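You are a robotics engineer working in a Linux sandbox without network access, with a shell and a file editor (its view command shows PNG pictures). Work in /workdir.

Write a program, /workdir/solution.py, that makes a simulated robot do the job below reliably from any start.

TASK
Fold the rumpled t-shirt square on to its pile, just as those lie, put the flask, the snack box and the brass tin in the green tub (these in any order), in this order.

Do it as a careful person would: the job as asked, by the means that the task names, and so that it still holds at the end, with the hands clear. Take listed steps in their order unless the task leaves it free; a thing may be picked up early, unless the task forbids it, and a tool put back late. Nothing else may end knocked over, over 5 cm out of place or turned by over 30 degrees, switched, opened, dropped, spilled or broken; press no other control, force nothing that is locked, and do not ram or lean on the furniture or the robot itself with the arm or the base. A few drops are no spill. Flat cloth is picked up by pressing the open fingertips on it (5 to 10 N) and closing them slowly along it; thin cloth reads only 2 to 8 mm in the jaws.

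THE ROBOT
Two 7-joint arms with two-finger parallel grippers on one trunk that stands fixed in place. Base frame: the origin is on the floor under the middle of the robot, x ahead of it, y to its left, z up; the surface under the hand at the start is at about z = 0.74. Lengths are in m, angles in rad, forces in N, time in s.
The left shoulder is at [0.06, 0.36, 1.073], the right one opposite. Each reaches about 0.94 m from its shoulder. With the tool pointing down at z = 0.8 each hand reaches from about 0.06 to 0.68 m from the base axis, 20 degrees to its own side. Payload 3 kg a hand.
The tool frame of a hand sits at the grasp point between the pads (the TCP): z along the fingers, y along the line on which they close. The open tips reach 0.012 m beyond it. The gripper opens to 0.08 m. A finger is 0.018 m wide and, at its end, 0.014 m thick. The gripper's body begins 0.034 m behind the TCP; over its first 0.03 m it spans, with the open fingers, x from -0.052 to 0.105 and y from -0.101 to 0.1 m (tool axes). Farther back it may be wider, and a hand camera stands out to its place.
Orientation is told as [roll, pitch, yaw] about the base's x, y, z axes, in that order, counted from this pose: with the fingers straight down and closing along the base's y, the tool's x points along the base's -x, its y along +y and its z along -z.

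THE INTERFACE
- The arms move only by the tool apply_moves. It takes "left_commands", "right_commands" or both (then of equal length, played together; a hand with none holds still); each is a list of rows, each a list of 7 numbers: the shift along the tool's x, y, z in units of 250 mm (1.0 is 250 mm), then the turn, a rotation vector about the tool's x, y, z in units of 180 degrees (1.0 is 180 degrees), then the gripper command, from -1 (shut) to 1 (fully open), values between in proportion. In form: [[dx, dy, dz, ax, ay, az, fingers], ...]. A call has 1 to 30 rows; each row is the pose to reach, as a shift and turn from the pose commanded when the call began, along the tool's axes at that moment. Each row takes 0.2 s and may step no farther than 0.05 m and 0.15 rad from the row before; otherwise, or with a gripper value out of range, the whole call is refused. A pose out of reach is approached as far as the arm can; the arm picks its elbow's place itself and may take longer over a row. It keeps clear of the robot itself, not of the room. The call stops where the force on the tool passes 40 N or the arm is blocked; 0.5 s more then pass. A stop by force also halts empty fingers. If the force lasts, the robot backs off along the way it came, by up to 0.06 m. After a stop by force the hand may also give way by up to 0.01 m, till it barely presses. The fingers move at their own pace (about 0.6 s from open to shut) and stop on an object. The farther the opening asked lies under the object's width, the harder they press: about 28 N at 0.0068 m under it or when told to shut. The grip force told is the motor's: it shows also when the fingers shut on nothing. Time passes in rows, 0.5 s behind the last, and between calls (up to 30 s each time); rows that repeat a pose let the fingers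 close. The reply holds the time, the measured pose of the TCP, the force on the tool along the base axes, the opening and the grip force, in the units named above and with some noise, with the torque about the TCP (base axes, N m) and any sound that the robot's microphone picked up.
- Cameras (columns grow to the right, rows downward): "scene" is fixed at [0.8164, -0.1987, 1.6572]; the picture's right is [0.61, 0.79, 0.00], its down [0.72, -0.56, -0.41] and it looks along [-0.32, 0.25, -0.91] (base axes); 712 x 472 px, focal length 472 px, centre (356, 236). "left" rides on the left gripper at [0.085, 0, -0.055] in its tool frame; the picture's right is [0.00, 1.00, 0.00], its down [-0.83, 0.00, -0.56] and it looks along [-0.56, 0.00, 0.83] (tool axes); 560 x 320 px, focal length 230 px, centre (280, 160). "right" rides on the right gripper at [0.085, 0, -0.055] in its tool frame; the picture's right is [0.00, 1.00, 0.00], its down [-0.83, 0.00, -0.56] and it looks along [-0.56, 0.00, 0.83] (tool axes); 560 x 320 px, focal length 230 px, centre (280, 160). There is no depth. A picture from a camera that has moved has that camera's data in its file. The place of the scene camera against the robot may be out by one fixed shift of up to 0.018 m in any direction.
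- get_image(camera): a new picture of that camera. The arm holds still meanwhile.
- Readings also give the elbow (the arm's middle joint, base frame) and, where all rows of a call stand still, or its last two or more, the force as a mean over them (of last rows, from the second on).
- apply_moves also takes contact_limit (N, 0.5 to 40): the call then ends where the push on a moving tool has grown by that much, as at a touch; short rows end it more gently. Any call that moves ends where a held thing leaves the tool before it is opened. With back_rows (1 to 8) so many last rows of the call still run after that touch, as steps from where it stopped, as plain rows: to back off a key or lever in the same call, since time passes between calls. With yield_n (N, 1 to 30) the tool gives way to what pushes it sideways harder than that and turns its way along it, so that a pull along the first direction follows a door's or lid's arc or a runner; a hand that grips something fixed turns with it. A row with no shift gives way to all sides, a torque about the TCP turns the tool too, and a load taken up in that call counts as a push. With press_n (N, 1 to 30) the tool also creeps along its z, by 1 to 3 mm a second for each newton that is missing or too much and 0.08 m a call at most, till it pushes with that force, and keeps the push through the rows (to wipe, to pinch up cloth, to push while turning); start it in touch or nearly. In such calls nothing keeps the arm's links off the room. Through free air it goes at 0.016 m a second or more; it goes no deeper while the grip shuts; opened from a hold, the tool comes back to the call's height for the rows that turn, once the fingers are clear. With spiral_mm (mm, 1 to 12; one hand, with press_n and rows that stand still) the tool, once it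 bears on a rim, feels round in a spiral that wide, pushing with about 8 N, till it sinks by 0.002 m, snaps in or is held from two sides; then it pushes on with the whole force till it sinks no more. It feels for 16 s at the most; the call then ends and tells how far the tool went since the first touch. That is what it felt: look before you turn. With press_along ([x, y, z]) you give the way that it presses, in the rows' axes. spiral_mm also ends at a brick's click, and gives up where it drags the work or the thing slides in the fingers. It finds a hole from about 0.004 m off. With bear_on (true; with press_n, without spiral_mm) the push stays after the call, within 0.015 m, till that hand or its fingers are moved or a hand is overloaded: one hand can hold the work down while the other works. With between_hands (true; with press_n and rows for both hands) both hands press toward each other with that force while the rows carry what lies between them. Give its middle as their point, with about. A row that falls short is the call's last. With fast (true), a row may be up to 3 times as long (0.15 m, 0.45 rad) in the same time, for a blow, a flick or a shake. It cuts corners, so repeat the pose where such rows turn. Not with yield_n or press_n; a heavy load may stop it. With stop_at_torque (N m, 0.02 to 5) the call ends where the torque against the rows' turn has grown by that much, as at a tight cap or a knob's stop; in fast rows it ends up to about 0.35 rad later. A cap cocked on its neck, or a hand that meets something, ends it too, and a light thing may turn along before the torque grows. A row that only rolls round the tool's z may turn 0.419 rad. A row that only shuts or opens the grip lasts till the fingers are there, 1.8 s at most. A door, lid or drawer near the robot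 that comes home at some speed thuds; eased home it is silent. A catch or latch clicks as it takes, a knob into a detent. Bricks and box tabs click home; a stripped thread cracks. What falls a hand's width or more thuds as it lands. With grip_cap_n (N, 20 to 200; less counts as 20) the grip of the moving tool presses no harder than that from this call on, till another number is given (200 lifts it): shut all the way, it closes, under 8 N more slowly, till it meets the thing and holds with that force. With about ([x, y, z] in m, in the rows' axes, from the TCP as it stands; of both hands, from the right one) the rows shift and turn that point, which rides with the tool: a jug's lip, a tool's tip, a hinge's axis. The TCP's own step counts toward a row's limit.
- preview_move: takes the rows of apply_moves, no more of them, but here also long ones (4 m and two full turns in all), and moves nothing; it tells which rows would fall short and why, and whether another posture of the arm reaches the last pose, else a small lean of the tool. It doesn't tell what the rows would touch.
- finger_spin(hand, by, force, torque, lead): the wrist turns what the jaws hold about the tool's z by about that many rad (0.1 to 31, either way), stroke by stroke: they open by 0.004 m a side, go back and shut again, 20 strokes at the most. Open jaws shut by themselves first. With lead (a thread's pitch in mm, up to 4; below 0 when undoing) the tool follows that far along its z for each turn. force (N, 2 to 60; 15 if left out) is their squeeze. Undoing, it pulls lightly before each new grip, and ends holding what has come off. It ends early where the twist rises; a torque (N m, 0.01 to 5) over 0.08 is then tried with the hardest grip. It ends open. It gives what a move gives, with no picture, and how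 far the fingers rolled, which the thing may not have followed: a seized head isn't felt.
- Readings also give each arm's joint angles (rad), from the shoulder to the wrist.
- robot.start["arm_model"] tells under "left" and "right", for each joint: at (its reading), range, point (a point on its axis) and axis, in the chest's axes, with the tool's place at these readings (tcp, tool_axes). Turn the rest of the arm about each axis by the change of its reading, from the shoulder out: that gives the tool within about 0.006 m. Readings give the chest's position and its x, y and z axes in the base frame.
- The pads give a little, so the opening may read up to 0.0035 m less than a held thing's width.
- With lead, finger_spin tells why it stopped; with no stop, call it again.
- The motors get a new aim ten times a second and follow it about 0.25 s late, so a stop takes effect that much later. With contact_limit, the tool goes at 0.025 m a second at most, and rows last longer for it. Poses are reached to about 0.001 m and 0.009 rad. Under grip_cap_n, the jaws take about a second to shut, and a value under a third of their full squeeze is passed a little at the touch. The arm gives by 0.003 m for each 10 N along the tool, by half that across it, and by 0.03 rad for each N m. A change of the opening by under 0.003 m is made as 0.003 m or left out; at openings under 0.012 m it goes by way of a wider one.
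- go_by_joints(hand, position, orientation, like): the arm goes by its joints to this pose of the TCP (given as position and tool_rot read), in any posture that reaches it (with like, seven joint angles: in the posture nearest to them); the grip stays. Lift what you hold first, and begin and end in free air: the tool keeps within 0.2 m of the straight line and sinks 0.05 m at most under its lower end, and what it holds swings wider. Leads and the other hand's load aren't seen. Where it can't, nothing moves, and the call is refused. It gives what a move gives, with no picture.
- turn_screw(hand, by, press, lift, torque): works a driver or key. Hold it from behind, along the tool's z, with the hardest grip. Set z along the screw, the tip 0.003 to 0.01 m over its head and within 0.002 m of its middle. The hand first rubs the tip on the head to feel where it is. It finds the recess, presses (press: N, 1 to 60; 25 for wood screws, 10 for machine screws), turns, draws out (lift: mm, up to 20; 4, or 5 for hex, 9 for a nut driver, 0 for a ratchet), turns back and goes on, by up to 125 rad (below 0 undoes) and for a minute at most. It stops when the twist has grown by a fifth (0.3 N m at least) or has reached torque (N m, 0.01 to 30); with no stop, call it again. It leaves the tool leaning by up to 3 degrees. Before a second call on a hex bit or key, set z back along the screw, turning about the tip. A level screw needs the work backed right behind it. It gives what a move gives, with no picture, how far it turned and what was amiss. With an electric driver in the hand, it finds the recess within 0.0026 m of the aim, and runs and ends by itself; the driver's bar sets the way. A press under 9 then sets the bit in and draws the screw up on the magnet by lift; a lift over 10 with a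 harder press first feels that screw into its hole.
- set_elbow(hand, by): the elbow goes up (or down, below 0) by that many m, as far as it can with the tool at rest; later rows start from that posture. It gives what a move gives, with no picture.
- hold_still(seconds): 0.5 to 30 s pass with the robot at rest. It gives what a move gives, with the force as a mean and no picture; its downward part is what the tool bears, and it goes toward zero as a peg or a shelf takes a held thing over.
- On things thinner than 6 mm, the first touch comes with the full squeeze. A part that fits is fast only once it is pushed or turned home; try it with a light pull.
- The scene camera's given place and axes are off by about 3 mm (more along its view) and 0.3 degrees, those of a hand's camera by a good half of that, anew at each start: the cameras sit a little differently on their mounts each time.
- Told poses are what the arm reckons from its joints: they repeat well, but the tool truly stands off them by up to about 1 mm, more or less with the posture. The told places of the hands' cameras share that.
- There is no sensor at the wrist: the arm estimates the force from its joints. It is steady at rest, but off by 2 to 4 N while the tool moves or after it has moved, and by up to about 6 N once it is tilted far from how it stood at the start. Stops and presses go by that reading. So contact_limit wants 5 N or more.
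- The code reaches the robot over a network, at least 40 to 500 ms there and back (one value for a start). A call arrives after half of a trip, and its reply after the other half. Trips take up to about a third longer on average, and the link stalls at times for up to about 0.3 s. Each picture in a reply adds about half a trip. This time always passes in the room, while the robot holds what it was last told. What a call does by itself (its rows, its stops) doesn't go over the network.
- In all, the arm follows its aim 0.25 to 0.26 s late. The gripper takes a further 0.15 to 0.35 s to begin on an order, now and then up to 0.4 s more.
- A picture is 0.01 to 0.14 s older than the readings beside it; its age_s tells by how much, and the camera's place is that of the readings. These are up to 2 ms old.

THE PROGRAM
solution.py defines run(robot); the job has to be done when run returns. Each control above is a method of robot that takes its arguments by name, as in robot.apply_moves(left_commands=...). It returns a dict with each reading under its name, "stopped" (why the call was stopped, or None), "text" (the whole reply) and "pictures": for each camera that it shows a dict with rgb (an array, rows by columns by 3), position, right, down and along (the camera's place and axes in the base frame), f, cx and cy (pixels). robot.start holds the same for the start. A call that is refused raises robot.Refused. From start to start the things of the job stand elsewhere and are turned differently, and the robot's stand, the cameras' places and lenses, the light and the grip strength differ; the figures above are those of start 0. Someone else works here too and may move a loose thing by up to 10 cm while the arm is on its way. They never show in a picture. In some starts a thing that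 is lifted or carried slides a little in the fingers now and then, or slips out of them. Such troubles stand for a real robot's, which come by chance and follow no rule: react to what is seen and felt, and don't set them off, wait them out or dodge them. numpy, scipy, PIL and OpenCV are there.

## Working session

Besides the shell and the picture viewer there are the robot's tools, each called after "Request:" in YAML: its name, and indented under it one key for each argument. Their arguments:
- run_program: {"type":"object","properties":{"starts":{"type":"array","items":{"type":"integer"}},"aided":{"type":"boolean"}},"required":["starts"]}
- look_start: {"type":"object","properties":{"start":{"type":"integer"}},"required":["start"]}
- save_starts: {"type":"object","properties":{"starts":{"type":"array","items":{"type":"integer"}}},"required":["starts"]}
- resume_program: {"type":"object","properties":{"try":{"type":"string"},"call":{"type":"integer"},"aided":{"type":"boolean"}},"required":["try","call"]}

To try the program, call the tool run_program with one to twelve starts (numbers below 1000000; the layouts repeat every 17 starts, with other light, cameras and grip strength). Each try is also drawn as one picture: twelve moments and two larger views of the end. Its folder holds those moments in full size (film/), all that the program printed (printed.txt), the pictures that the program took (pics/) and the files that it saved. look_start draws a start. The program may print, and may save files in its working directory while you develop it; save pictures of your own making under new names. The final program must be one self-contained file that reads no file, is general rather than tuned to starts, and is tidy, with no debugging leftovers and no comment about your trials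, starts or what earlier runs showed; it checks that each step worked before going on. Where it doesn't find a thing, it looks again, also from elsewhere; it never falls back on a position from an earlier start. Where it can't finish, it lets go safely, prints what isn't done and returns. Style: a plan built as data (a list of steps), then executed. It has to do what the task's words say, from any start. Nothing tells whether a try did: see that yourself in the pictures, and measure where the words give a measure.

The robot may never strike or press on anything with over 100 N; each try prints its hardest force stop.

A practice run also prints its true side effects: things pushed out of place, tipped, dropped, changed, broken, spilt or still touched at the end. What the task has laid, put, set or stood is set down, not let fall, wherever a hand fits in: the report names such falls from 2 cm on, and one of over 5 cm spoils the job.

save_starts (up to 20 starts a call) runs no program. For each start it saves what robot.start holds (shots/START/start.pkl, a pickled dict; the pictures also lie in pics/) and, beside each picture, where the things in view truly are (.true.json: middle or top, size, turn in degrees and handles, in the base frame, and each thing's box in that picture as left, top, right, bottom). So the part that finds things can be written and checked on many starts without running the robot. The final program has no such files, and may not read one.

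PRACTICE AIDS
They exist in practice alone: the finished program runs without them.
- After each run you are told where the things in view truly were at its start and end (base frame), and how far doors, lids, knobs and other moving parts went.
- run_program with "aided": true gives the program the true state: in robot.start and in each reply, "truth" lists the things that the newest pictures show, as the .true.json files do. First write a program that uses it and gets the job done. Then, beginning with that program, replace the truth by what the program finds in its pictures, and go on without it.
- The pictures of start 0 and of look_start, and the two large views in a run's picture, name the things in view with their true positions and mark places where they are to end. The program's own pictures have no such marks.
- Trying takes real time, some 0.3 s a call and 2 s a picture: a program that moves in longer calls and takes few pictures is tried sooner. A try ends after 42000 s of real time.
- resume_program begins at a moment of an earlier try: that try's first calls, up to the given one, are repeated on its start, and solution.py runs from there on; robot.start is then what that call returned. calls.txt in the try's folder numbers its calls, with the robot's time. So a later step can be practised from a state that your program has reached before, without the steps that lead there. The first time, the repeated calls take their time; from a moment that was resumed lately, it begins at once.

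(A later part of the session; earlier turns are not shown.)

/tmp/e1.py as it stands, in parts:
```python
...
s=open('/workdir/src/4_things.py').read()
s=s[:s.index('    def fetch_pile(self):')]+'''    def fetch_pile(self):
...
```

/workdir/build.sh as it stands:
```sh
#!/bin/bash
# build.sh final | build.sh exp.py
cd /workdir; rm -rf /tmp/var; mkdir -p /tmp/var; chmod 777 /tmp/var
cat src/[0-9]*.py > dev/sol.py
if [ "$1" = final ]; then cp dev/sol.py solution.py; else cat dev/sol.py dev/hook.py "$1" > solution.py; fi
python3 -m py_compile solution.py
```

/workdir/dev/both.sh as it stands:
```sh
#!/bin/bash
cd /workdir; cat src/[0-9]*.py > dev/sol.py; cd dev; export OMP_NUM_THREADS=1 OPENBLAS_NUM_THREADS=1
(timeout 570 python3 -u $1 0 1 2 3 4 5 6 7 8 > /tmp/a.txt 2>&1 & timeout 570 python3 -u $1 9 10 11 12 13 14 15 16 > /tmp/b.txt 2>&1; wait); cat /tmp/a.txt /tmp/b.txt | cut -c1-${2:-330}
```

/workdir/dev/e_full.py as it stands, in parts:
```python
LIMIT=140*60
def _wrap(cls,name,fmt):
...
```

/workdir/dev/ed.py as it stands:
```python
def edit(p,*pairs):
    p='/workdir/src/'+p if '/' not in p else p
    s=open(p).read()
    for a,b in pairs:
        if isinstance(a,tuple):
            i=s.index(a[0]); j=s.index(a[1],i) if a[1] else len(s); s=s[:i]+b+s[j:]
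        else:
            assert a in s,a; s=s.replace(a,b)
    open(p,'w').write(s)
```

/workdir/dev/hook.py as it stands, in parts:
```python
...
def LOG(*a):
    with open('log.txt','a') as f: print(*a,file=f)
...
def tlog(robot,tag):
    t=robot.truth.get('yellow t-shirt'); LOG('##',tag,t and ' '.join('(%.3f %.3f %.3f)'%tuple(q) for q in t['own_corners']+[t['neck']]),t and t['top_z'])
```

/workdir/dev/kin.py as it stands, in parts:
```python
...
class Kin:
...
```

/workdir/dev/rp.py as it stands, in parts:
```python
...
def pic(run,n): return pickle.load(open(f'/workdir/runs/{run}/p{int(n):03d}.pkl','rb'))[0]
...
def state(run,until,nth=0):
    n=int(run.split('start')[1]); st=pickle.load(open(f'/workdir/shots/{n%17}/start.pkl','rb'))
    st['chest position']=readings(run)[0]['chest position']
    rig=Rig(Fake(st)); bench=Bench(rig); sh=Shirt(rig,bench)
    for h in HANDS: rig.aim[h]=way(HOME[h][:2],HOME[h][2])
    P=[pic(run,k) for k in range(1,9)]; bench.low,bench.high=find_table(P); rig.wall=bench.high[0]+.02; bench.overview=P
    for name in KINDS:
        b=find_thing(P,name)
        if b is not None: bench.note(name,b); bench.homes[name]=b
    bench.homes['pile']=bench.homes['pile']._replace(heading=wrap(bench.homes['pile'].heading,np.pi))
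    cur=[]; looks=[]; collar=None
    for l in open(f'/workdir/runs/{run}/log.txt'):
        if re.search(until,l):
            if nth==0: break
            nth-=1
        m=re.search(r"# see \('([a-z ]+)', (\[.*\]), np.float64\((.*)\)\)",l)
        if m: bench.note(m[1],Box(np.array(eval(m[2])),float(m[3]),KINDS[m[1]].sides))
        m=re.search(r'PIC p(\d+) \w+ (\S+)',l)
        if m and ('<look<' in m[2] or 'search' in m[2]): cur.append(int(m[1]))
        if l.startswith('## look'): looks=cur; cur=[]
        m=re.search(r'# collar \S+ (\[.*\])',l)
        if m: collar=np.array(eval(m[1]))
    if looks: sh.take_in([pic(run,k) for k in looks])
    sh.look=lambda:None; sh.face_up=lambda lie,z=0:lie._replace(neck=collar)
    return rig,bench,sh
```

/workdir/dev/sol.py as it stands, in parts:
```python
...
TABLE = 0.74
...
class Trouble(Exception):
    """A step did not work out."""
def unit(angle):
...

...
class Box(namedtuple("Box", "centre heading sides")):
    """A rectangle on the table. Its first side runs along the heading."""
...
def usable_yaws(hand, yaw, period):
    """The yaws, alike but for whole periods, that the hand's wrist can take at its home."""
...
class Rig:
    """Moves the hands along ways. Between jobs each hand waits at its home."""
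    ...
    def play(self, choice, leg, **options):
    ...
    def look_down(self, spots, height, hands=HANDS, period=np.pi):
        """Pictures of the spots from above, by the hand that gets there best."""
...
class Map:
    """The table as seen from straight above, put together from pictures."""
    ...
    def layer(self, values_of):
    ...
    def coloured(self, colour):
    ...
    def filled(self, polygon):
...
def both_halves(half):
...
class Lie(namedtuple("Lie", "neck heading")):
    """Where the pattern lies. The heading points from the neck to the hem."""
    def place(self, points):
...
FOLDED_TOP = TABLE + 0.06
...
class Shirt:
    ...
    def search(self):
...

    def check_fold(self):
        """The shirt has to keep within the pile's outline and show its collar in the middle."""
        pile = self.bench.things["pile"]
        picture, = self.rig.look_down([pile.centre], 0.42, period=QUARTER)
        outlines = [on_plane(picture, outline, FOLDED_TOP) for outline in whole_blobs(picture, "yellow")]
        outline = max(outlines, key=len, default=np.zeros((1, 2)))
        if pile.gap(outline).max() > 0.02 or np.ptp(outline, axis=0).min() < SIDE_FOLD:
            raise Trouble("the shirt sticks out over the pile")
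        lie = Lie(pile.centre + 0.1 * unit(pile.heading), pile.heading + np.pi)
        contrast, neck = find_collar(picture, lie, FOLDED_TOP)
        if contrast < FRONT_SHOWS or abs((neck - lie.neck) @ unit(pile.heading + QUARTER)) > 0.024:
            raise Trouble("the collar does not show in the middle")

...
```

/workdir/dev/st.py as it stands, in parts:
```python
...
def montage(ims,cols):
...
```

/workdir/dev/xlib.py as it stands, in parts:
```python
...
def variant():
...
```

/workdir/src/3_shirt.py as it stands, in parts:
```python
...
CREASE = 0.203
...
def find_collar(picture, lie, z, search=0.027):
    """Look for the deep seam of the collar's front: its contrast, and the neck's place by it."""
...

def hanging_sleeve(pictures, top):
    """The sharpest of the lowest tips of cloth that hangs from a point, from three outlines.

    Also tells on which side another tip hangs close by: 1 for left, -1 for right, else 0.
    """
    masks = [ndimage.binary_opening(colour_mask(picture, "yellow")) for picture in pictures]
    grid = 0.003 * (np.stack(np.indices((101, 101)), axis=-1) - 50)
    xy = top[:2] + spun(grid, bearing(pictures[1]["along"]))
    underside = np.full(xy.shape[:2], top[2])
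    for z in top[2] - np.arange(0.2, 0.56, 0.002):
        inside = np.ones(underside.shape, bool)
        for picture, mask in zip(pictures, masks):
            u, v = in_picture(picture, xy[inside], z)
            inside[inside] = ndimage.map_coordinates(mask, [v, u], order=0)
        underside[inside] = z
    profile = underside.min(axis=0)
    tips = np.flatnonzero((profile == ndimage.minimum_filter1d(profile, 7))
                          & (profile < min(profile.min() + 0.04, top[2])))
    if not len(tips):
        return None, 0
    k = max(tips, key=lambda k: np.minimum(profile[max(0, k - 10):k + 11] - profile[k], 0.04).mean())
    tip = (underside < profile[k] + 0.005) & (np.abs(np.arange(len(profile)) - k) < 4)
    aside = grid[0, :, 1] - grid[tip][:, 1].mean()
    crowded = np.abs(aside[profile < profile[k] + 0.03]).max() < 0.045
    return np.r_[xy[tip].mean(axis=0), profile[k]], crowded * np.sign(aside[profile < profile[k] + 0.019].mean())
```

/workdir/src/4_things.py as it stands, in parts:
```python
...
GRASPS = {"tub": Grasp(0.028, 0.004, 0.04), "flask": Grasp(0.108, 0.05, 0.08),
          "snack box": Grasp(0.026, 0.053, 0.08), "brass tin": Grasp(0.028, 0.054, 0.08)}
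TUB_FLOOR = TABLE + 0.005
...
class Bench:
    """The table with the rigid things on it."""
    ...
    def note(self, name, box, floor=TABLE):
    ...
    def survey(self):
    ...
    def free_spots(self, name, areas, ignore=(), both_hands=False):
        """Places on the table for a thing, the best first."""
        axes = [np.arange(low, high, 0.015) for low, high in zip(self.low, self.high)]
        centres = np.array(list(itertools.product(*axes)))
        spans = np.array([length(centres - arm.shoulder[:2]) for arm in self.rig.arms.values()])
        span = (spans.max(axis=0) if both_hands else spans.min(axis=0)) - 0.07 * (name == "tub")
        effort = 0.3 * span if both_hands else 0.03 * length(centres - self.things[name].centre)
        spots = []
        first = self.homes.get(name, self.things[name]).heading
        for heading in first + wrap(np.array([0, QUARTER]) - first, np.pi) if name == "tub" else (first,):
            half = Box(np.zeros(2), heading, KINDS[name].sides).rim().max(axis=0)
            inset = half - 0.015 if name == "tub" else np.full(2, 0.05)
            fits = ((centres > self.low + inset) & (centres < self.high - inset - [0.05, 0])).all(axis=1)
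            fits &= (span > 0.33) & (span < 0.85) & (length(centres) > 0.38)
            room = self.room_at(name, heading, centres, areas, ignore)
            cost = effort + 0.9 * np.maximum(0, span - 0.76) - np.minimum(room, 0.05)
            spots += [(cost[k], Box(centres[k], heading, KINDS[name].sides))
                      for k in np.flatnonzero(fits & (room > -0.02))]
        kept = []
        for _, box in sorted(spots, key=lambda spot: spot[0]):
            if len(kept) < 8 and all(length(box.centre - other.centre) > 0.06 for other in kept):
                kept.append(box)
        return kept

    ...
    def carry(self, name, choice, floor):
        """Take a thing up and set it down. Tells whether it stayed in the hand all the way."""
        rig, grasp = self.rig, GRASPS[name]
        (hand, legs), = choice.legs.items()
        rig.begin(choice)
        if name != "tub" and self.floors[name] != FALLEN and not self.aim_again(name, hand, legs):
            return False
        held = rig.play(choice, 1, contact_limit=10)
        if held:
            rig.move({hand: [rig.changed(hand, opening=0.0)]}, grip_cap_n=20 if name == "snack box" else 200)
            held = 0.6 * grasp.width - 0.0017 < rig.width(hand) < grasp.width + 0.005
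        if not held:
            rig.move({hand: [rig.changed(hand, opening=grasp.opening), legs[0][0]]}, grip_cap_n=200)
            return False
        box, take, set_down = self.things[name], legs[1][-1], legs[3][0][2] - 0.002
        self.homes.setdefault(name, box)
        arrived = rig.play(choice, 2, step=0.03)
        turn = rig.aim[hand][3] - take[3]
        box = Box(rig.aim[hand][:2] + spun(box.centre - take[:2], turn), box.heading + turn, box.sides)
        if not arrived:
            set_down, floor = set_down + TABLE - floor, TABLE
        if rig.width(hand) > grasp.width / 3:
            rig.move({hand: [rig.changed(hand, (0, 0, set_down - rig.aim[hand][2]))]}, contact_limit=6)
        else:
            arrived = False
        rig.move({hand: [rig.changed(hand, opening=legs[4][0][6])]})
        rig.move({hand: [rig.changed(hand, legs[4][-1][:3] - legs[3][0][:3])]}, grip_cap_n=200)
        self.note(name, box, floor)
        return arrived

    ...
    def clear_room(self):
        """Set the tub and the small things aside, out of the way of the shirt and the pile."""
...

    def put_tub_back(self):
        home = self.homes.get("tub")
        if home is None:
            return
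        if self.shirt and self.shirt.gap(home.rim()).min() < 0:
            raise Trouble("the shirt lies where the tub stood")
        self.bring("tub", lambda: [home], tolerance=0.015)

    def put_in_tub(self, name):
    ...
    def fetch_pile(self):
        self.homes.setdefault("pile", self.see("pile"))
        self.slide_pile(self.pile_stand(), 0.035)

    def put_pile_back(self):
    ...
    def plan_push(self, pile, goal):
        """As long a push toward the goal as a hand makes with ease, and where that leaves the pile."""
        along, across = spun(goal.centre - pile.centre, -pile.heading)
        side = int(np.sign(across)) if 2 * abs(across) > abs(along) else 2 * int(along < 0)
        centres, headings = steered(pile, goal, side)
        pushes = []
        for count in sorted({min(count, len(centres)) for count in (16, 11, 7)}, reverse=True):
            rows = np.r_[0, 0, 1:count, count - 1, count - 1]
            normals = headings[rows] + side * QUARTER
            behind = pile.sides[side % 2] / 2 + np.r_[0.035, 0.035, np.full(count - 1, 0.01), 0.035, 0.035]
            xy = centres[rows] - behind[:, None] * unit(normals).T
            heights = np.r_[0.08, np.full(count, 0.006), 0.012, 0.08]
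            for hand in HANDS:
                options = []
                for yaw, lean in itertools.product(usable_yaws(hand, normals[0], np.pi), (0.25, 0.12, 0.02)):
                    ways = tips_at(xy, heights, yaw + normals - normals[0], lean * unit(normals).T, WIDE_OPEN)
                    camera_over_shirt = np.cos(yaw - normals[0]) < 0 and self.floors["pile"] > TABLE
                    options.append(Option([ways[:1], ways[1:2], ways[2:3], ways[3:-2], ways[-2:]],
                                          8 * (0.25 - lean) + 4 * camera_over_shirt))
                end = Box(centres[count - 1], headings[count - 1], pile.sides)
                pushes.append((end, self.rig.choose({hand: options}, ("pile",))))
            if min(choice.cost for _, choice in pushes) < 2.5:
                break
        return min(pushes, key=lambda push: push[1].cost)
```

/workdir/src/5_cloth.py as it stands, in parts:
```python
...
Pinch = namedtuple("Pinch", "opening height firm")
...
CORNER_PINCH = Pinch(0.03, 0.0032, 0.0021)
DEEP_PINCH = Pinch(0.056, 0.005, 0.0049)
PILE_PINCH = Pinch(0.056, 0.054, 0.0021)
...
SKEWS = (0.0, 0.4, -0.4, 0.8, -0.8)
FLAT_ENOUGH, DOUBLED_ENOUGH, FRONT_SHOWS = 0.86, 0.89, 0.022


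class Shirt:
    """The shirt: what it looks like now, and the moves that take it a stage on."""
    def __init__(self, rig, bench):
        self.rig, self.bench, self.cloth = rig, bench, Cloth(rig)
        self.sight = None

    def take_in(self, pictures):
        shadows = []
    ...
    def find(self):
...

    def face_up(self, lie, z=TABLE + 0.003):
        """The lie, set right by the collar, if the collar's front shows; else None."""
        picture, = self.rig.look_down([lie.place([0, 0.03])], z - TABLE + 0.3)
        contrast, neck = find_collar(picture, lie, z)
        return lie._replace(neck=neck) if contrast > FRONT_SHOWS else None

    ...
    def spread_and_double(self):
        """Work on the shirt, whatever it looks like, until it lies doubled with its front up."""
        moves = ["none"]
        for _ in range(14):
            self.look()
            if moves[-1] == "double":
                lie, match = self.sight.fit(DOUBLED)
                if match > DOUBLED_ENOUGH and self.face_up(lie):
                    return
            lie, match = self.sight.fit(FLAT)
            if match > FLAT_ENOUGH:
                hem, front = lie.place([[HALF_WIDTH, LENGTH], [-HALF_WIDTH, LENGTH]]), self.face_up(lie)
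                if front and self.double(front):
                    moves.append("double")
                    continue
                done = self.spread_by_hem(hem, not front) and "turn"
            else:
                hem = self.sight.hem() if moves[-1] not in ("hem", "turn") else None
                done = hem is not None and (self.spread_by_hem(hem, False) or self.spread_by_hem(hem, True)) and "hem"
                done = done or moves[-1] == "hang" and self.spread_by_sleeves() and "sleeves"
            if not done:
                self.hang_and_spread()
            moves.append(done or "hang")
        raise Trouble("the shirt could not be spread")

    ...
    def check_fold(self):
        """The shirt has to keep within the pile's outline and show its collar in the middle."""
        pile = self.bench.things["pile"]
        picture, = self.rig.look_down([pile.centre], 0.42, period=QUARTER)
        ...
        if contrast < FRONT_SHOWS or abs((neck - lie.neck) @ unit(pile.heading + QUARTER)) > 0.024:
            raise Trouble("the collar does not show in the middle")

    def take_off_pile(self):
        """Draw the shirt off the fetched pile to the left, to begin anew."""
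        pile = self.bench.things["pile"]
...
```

```bash
cd /workdir; cat > dev/t_wr.py <<'E'
from rp import *
from st import montage
import glob
def wr(p,lie,z,area):
    box=lie.place(area); m=Map([p],box.min(0)-.03,box.max(0)+.03,.002,z); y=m.coloured('yellow').astype(np.float32); s=m.layer(brightness)
    g=lambda k:ndimage.gaussian_filter(s*y,k)/np.maximum(ndimage.gaussian_filter(y,k),1e-3)
    d=(g(7)-g(1.5)); w=m.filled(box)&(ndimage.binary_erosion(y>0,iterations=4))
    im=np.clip(128-d*900,0,255)*(w*.6+.4)*y
    return np.percentile(d[w],99),np.percentile(np.abs(d[w]),95),cv2.resize(im[::-1,::-1].astype(np.uint8),(200,200))
ims=[]
for d in sorted(glob.glob('/workdir/runs/024*')+glob.glob('/workdir/runs/026*')):
    run=d.split('/')[-1]; lie=None; pile=None
    for l in open(d+'/log.txt'):
        m=re.search(r"fit \('DBL', (\[.*\]), np.float64\((.*)\), np.float64\((.*)\),",l)
        if m: lie=Lie(np.array(eval(m[1])),float(m[2])); match=float(m[3])
        m=re.search(r"fit \('FLAT'",l)
        if m: lie=None
        m=re.search(r"# see \('pile', (\[.*\]), np.float64\((.*)\)\)",l)
        if m: pile=Box(np.array(eval(m[1])),float(m[2]),0)
        m=re.search(r'PIC p(\d+) \w+ (\S+)',l)
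        if m and lie and 'face_up<spread' in m[2]:
            a,b,im=wr(pic(run,m[1]),lie,TABLE+.006,both_halves([[.11,.075],[.11,.19]])); print(run,'dbl',match,'%.3f %.3f'%(a,b)); cv2.putText(im,run[-3:]+'d %.3f'%a,(2,11),0,.45,255); ims.append(im)
        if m and 'check_fold' in m[2]:
            try: a,b,im=wr(pic(run,m[1]),Lie(pile.centre+.1*unit(pile.heading),pile.heading+np.pi),FOLDED_TOP,both_halves([[.075,.08],[.075,.2]])); print(run,'      fold','%.3f %.3f'%(a,b)); cv2.putText(im,run[-3:]+'f %.3f'%a,(2,11),0,.45,255); ims.append(im)
            except Exception as e: print(run,e)
montage(ims,8)
E
python3 dev/t_wr.py | awk '{printf "%s%s", $0, (NR%3?"  |  ":"\n")}'
```

```text
024_start136 dbl 0.909 0.078 0.049  |  024_start136       fold 0.147 0.073  |  024_start137 dbl 0.938 0.037 0.028
024_start138 dbl 0.95 0.043 0.033  |  024_start138       fold 0.050 0.036  |  024_start140 dbl 0.948 0.044 0.026
024_start142 dbl 0.951 0.036 0.030  |  024_start144 dbl 0.92 0.049 0.035  |  024_start148 dbl 0.943 0.052 0.040
024_start148       fold 0.064 0.046  |  024_start149 dbl 0.959 0.038 0.031  |  024_start149       fold 0.038 0.030
024_start151 dbl 0.941 0.040 0.033  |  024_start151       fold 0.063 0.045  |  024_start152 dbl 0.93 0.040 0.033
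026_start154 dbl 0.958 0.039 0.031  |  026_start154       fold 0.065 0.057  |  026_start156 dbl 0.958 0.034 0.024
026_start156       fold 0.040 0.031  |  026_start157 dbl 0.921 0.120 0.060  |  026_start157       fold 0.478 0.182
026_start158 dbl 0.938 0.032 0.027  |  026_start158       fold 0.038 0.035  |  026_start159 dbl 0.928 0.184 0.089
026_start159       fold 0.080 0.053  |  026_start160 dbl 0.943 0.070 0.043  |  026_start160       fold 0.051 0.039
026_start161 dbl 0.956 0.039 0.032  |  026_start161       fold 0.074 0.049  |  026_start162 dbl 0.945 0.037 0.026
026_start162       fold 0.115 0.073  |  026_start163 dbl 0.957 0.083 0.037  |  026_start163       fold 0.058 0.035
026_start164 dbl 0.946 0.043 0.033  |  026_start164       fold 0.041 0.039  |  026_start167 dbl 0.959 0.039 0.033
026_start167       fold 0.060 0.041  |  026_start169 dbl 0.939 0.043 0.030  |  026_start169       fold 0.050 0.034
```

View /workdir/view/a.png

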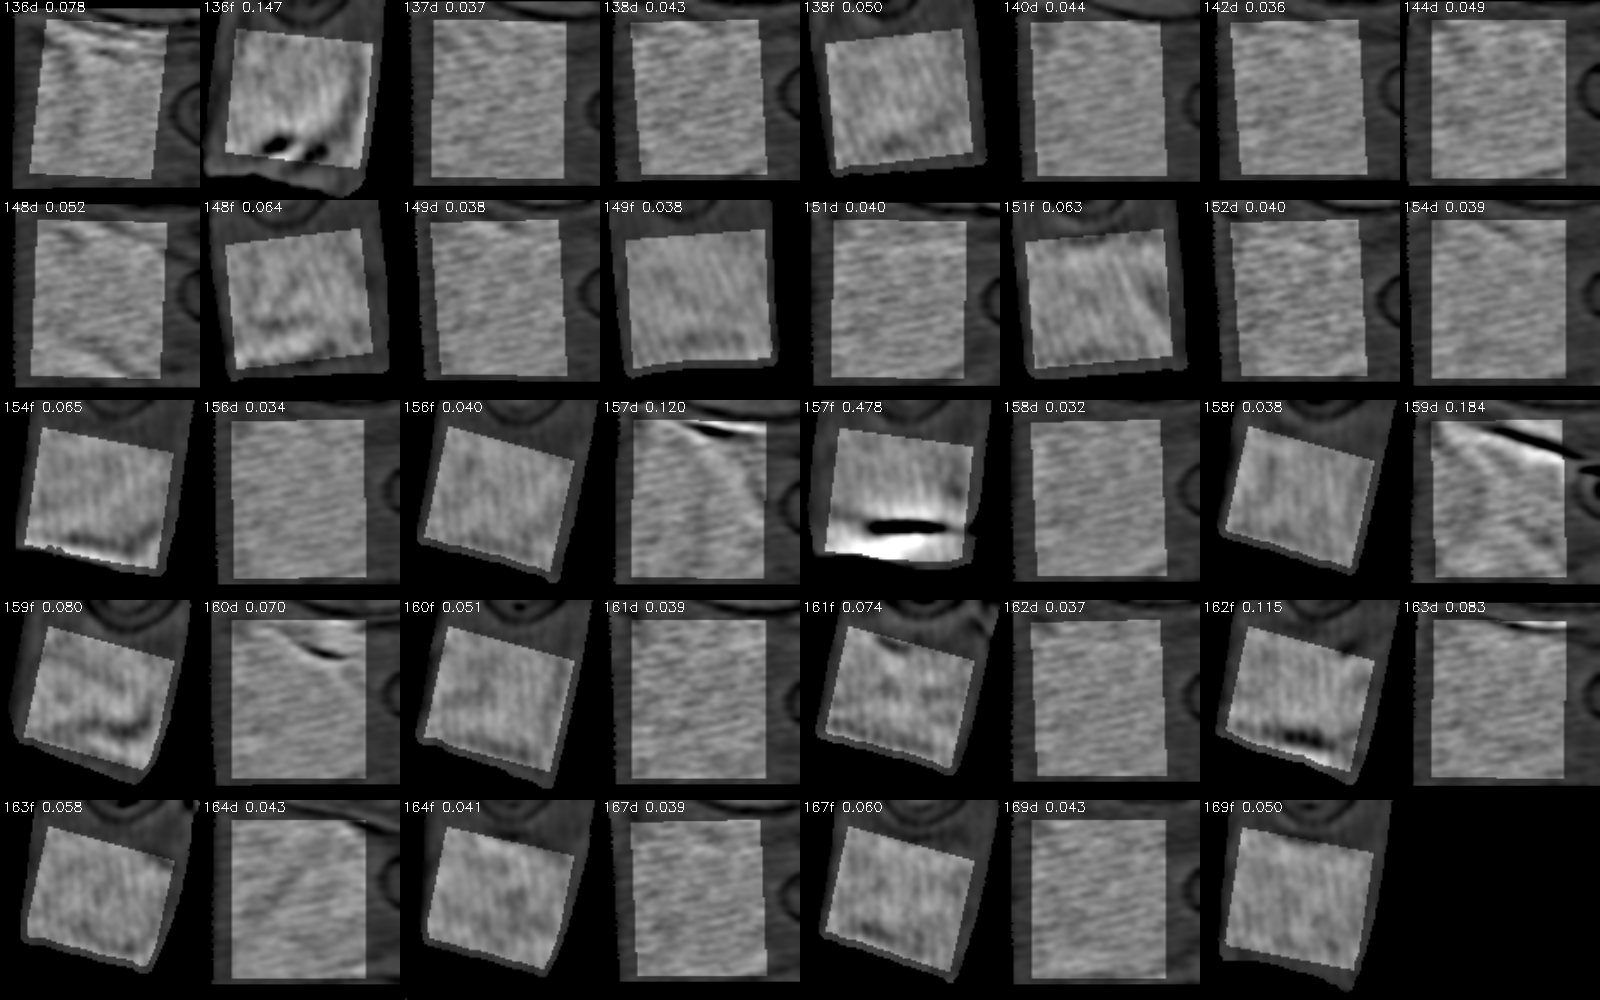

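```bash
cd /workdir; python3 - <<'E'
import sys; sys.path.insert(0,'dev')
from ed import edit
edit('src/3_shirt.py',("def hanging_sleeve(pictures, top):",'''def pleats(picture, lie, z, half_width):
    """How dark the shadows of pleats are on the chest, below the collar."""
    chest = lie.place(both_halves([[half_width, 0.08], [half_width, CREASE - 0.01]]))
    plan = Map([picture], chest.min(axis=0) - 0.03, chest.max(axis=0) + 0.03, 0.002, z)
    cloth, shade = plan.coloured("yellow"), plan.layer(brightness)
    wide, narrow = (ndimage.gaussian_filter(shade * cloth, size) / (ndimage.gaussian_filter(1.0 * cloth, size) + 1e-6)
                    for size in (7, 1.5))
    shadows = (wide - narrow)[plan.filled(chest) & ndimage.binary_erosion(cloth, iterations=4)]
    return np.percentile(shadows, 99) if len(shadows) else np.inf


def hanging_sleeve(pictures, top):'''))
edit('src/5_cloth.py',("DEEP_PINCH = Pinch(0.056, 0.005, 0.0049)","DEEP_PINCH = Pinch(0.056, 0.005, 0.0038)"),
("FLAT_ENOUGH, DOUBLED_ENOUGH, FRONT_SHOWS = 0.86, 0.89, 0.022\n","FLAT_ENOUGH, DOUBLED_ENOUGH, FRONT_SHOWS = 0.86, 0.89, 0.022\nSMOOTH_DOUBLED, SMOOTH_FOLDED = 0.14, 0.25\n"),
("""        self.sight = None

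    def take_in""","""        self.sight = self.close_up = None

    def take_in"""),
("""        picture, = self.rig.look_down([lie.place([0, 0.03])], z - TABLE + 0.3)
        contrast, neck = find_collar(picture, lie, z)
""","""        self.close_up, = self.rig.look_down([lie.place([0, 0.03])], 0.303)
        contrast, neck = find_collar(self.close_up, lie, TABLE + 0.003)
"""),
("def face_up(self, lie, z=TABLE + 0.003):","def face_up(self, lie):"),
("""                if match > DOUBLED_ENOUGH and self.face_up(lie):
                    return
""","""                limit = SMOOTH_DOUBLED * moves.count("double")
                if match > DOUBLED_ENOUGH and self.face_up(lie) and pleats(self.close_up, lie, TABLE, 0.11) < limit:
                    return
"""),
("""            raise Trouble("the collar does not show in the middle")
""","""            raise Trouble("the collar does not show in the middle")
        if pleats(picture, lie, FOLDED_TOP, 0.075) > SMOOTH_FOLDED:
            raise Trouble("the shirt is not smooth")
"""))
edit('src/4_things.py',
("""                for yaw, lean in itertools.product(usable_yaws(hand, normals[0], np.pi), (0.25, 0.12, 0.02)):""",
"""                for yaw, lean in itertools.product(usable_yaws(hand, normals[0], np.pi), leans):"""),
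("""                    camera_over_shirt = np.cos(yaw - normals[0]) < 0 and self.floors["pile"] > TABLE
""","""                    camera_over_shirt = loaded and np.cos(yaw - normals[0]) < 0
"""),
("""8 * (0.25 - lean) + 4 * camera_over_shirt))""","""(8 + 16 * loaded) * (0.25 - lean) + 2 * camera_over_shirt))"""),
("""        pushes = []
""","""        loaded = self.floors["pile"] > TABLE
        leans, pushes = (0.25, 0.12) if loaded else (0.25, 0.12, 0.02), []
"""),
("arrived = rig.play(choice, 2, step=0.03)","""arrived = rig.play(choice, 2, step=0.016 if name == "flask" else 0.03)"""),
("""            cost = effort + 0.9 * np.maximum(0, span - 0.76) - np.minimum(room, 0.05)
""","""            cost = effort + 0.9 * np.maximum(0, span - 0.76) - np.minimum(room, 0.05)
            if name == "flask":
                from_edge = np.minimum(centres - self.low, self.high - centres).min(axis=1)
                cost += 0.2 * np.maximum(0, span - 0.62) + 0.2 * np.maximum(0, 0.14 - from_edge)
"""))
E
cat > dev/k_park.py <<'E'
from kin import *
import kin,io,contextlib
for n in map(int,sys.argv[1:]):
    r=Kin(n); t=time.time(); rig=Rig(r); bench=Bench(rig); sh=Shirt(rig,bench); home=dict(r.th); o=io.StringIO()
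    with contextlib.redirect_stdout(o):
      try:
        bench.survey(); sh.find(); bench.clear_room(); print('PARKED',{k[-3:]:b.centre.round(2).tolist() for k,b in r.th.items() if k!='pile'})
        r.cloth=[]; bench.shirt=None
        bench.fetch_pile(); bench.note('pile',bench.things['pile'],TABLE+.001); bench.put_pile_back(); bench.put_tub_back()
        for k in('snack box','brass tin','flask'): bench.put_in_tub(k)
      except Trouble as e: print('TROUBLE',e)
    print(n,bench.low.round(2),home['flask'].centre.round(2),' '.join(o.getvalue().replace('bring','').replace('carry','').replace('slide_pile','P').replace('put_tub_back','p').split()),'t=%.0f'%(r.t))
E
dev/both.sh k_park.py 300
```

```text
0 [ 0.45 -1.  ] [0.54 0.18] 0.3 0.0 2.2 0.1 PARKED {'tub': [0.9, -0.43], 'ask': [0.51, -0.94], 'box': [0.51, -0.77], 'tin': [0.63, -0.91]} P 1.0 P 0.0 P 2.0 P 0.2 0.1 0.4 2.9 0.0 t=522
1 [ 0.4  -0.96] [0.47 0.15] 0.3 0.0 4.4 1.9 PARKED {'tub': [0.86, -0.54], 'ask': [0.45, -0.89], 'box': [0.59, 0.38], 'tin': [0.81, 0.38]} P 1.8 P 0.0 P 2.0 P 0.2 2.0 0.0 1.4 1.9 t=471
2 [ 0.24 -1.01] [0.31 0.03] 0.0 4.0 3.4 0.1 PARKED {'tub': [0.82, -0.44], 'ask': [0.75, -0.67], 'box': [0.31, -0.94], 'tin': [0.46, -0.95]} P 0.0 P 0.0 P 2.0 P 2.0 0.1 1.1 1.7 0.0 t=496
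3 [ 0.3  -0.96] [0.41 0.26] 1.4 0.6 0.0 0.0 PARKED {'tub': [0.88, -0.48], 'ask': [0.35, -0.9], 'box': [0.4, 0.38], 'tin': [0.75, -0.68]} P 0.0 P 0.0 P 2.0 P 2.0 0.0 0.8 1.0 0.0 t=473
4 [ 0.45 -0.9 ] [0.5  0.24] 0.0 0.0 0.1 4.8 0.2 PARKED {'tub': [0.71, 0.41], 'ask': [0.5, 0.41], 'box': [0.51, -0.84], 'tin': [0.82, -0.35]} P 0.0 P 0.0 P 2.0 P 0.7 0.1 6.5 0.6 0.0 t=482
5 [ 0.24 -0.9 ] [0.33 0.14] 0.7 0.0 0.0 0.7 PARKED {'tub': [0.8, -0.44], 'ask': [0.67, 0.43], 'box': [0.74, -0.67], 'tin': [0.31, -0.85]} P 0.0 P 0.0 P 2.0 P 2.0 0.5 0.4 4.8 0.0 t=466
6 [ 0.25 -1.05] [0.44 0.14] 0.3 0.8 1.6 0.4 PARKED {'tub': [0.83, -0.45], 'ask': [0.74, -0.71], 'box': [0.31, -0.99], 'tin': [0.48, -0.99]} P 0.0 P 0.0 P 2.0 P 2.0 0.4 0.3 0.5 0.0 t=498
7 [ 0.2  -1.06] [0.4  0.18] 0.0 1.9 0.4 0.1 PARKED {'tub': [0.78, -0.45], 'ask': [0.73, -0.73], 'box': [0.26, -1.0], 'tin': [0.63, -0.84]} P 0.0 P 0.0 P 2.0 P 2.0 0.1 5.9 1.1 0.0 t=497
8 [ 0.2  -0.96] [ 0.57 -0.05] 0.0 1.9 0.5 0.7 PARKED {'tub': [0.77, -0.46], 'ask': [0.73, -0.72], 'box': [0.26, -0.9], 'tin': [0.61, -0.9]} P 0.0 P 0.0 P 2.0 P 2.0 0.4 4.0 2.4 0.0 t=497
9 [ 0.24 -1.1 ] [ 0.55 -0.17] 0.0 1.7 0.0 0.5 PARKED {'tub': [0.82, -0.59], 'ask': [0.8, -0.39], 'box': [0.3, -1.05], 'tin': [0.69, -0.78]} P 0.0 P 0.0 P 2.0 P 2.0 0.5 5.3 1.5 0.2 t=507
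10 [ 0.3 -1. ] [0.43 0.26] 1.0 0.0 2.9 0.4 PARKED {'tub': [0.87, -0.52], 'ask': [0.36, -0.94], 'box': [0.73, -0.7], 'tin': [0.81, -0.34]} P 0.0 P 0.0 P 2.0 P 2.0 0.4 0.3 0.7 0.0 t=498
11 [ 0.35 -1.05] [ 0.41 -0.14] 0.7 0.7 0.6 0.7 PARKED {'tub': [0.86, -0.61], 'ask': [0.41, -0.99], 'box': [0.41, -0.69], 'tin': [0.81, -0.42]} P 0.0 P 0.0 P 2.0 P 0.2 0.4 0.1 0.7 0.0 t=493
12 [ 0.25 -1.05] [ 0.33 -0.25] 1.7 0.0 1.3 0.2 PARKED {'tub': [0.82, -0.45], 'ask': [0.75, -0.7], 'box': [0.47, -0.99], 'tin': [0.31, -0.99]} P 0.0 P 0.0 P 2.0 P 2.0 0.2 0.3 3.9 0.3 t=521
13 [ 0.24 -0.96] [ 0.52 -0.1 ] 0.0 1.7 0.0 0.4 PARKED {'tub': [0.83, -0.44], 'ask': [0.74, -0.7], 'box': [0.31, -0.9], 'tin': [0.7, 0.38]} P 0.0 P 0.0 P 2.0 P 2.0 0.2 4.1 0.7 0.2 t=467
14 [ 0.3  -0.96] [0.37 0.09] 1.3 0.2 0.0 0.8 PARKED {'tub': [0.85, -0.43], 'ask': [0.35, -0.9], 'box': [0.76, -0.65], 'tin': [0.73, 0.38]} P 0.0 P 0.0 P 2.0 P 2.0 0.5 0.4 0.5 0.0 t=485
15 [ 0.25 -1.1 ] [0.41 0.04] 0.0 1.9 1.1 0.4 PARKED {'tub': [0.84, -0.42], 'ask': [0.74, -0.67], 'box': [0.67, -0.55], 'tin': [0.31, -1.03]} P 0.0 P 0.0 P 2.0 P 2.0 0.4 0.1 1.7 0.0 t=469
16 [ 0.35 -0.9 ] [0.46 0.32] 0.0 0.5 0.6 0.1 PARKED {'tub': [0.87, -0.45], 'ask': [0.47, 0.43], 'box': [0.66, 0.43], 'tin': [0.81, 0.41]} P 0.0 P 0.0 P 2.0 P 0.3 0.1 0.1 0.9 0.0 t=412
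```

```bash
cd /workdir; python3 - <<'E'
import sys; sys.path.insert(0,'dev')
from ed import edit
edit('src/4_things.py',("""            if name == "flask":
                from_edge = np.minimum(centres - self.low, self.high - centres).min(axis=1)
                cost += 0.2 * np.maximum(0, span - 0.62) + 0.2 * np.maximum(0, 0.14 - from_edge)
""",""))
E
sed -e 's/^LIMIT=140\*60/LIMIT=290*60/' dev/e_full.py > dev/e_redo.py; cat >> dev/e_redo.py <<'E'
FORCE={}
_fp=Bench.face_pile
def _f(s):
    _fp(s)
    if s.things['pile'].centre[0]<.515: FORCE[.075 if variant()%2==0 else .11]=1
Bench.face_pile=_f
_pl=pleats
def pleats(picture,lie,z,half):
    r=_pl(picture,lie,z,half); forced=FORCE.pop(half,0); LOG('  # pleats %.3f'%r,half,'FORCED' if forced else ''); return r+forced
E
./build.sh dev/e_redo.py; sed -i 's/sh.face_up=lambda lie,z=0/sh.face_up=lambda lie/' dev/rp.py; cat > dev/t_wr2.py <<'E'
from rp import *
import glob
for d in sorted(glob.glob('/workdir/runs/026*')):
    run=d.split('/')[-1]; lie=None; pile=None; o=[]
    for l in open(d+'/log.txt'):
        m=re.search(r"fit \('DBL', (\[.*\]), np.float64\((.*)\), np.float64\((.*)\),",l)
        if m: lie=Lie(np.array(eval(m[1])),float(m[2]))
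        m=re.search(r"# see \('pile', (\[.*\]), np.float64\((.*)\)\)",l)
        if m: pile=Box(np.array(eval(m[1])),float(m[2]),0)
        m=re.search(r'PIC p(\d+) \w+ (\S+)',l)
        if m and lie and 'face_up<spread' in m[2]: o.append(pleats(pic(run,m[1]),lie,TABLE,.11))
        if m and 'check_fold' in m[2]: o.append(pleats(pic(run,m[1]),Lie(pile.centre+.1*unit(pile.heading),pile.heading+np.pi),FOLDED_TOP,.075))
    print(run[-3:],np.round(o,3),end=' ')
E
python3 dev/t_wr2.py; dev/both.sh k_all.py 600 | grep -c TROUBLE; cat /tmp/a.txt /tmp/b.txt | grep -c "t=";  rm -rf dev/old/src_027; cp -r src dev/old/src_027
```

```text
154 [0.039 0.067] 156 [0.034 0.04 ] 157 [0.126 0.466] 158 [0.031 0.038] 159 [0.183 0.081] 160 [0.071 0.051] 161 [0.039 0.073] 162 [0.036 0.116] 163 [0.084 0.059] 164 [0.039 0.041] 167 [0.038 0.062] 169 [0.042 0.05 ] 0
17
```

```bash
cd /workdir; ls runs | tail -2; ./build.sh dev/e_redo.py; tail -12 solution.py
```

```text
026_start167
026_start169
    return [s._replace(actions=[w(a) for a in s.actions],remedy=[w(a) for a in s.remedy]) for s in _mp(bench,shirt)]
_run=run
def run(robot): _run(Proxy(robot))
FORCE={}
_fp=Bench.face_pile
def _f(s):
    _fp(s)
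    if s.things['pile'].centre[0]<.515: FORCE[.075 if variant()%2==0 else .11]=1
Bench.face_pile=_f
_pl=pleats
def pleats(picture,lie,z,half):
    r=_pl(picture,lie,z,half); forced=FORCE.pop(half,0); LOG('  # pleats %.3f'%r,half,'FORCED' if forced else ''); return r+forced
```

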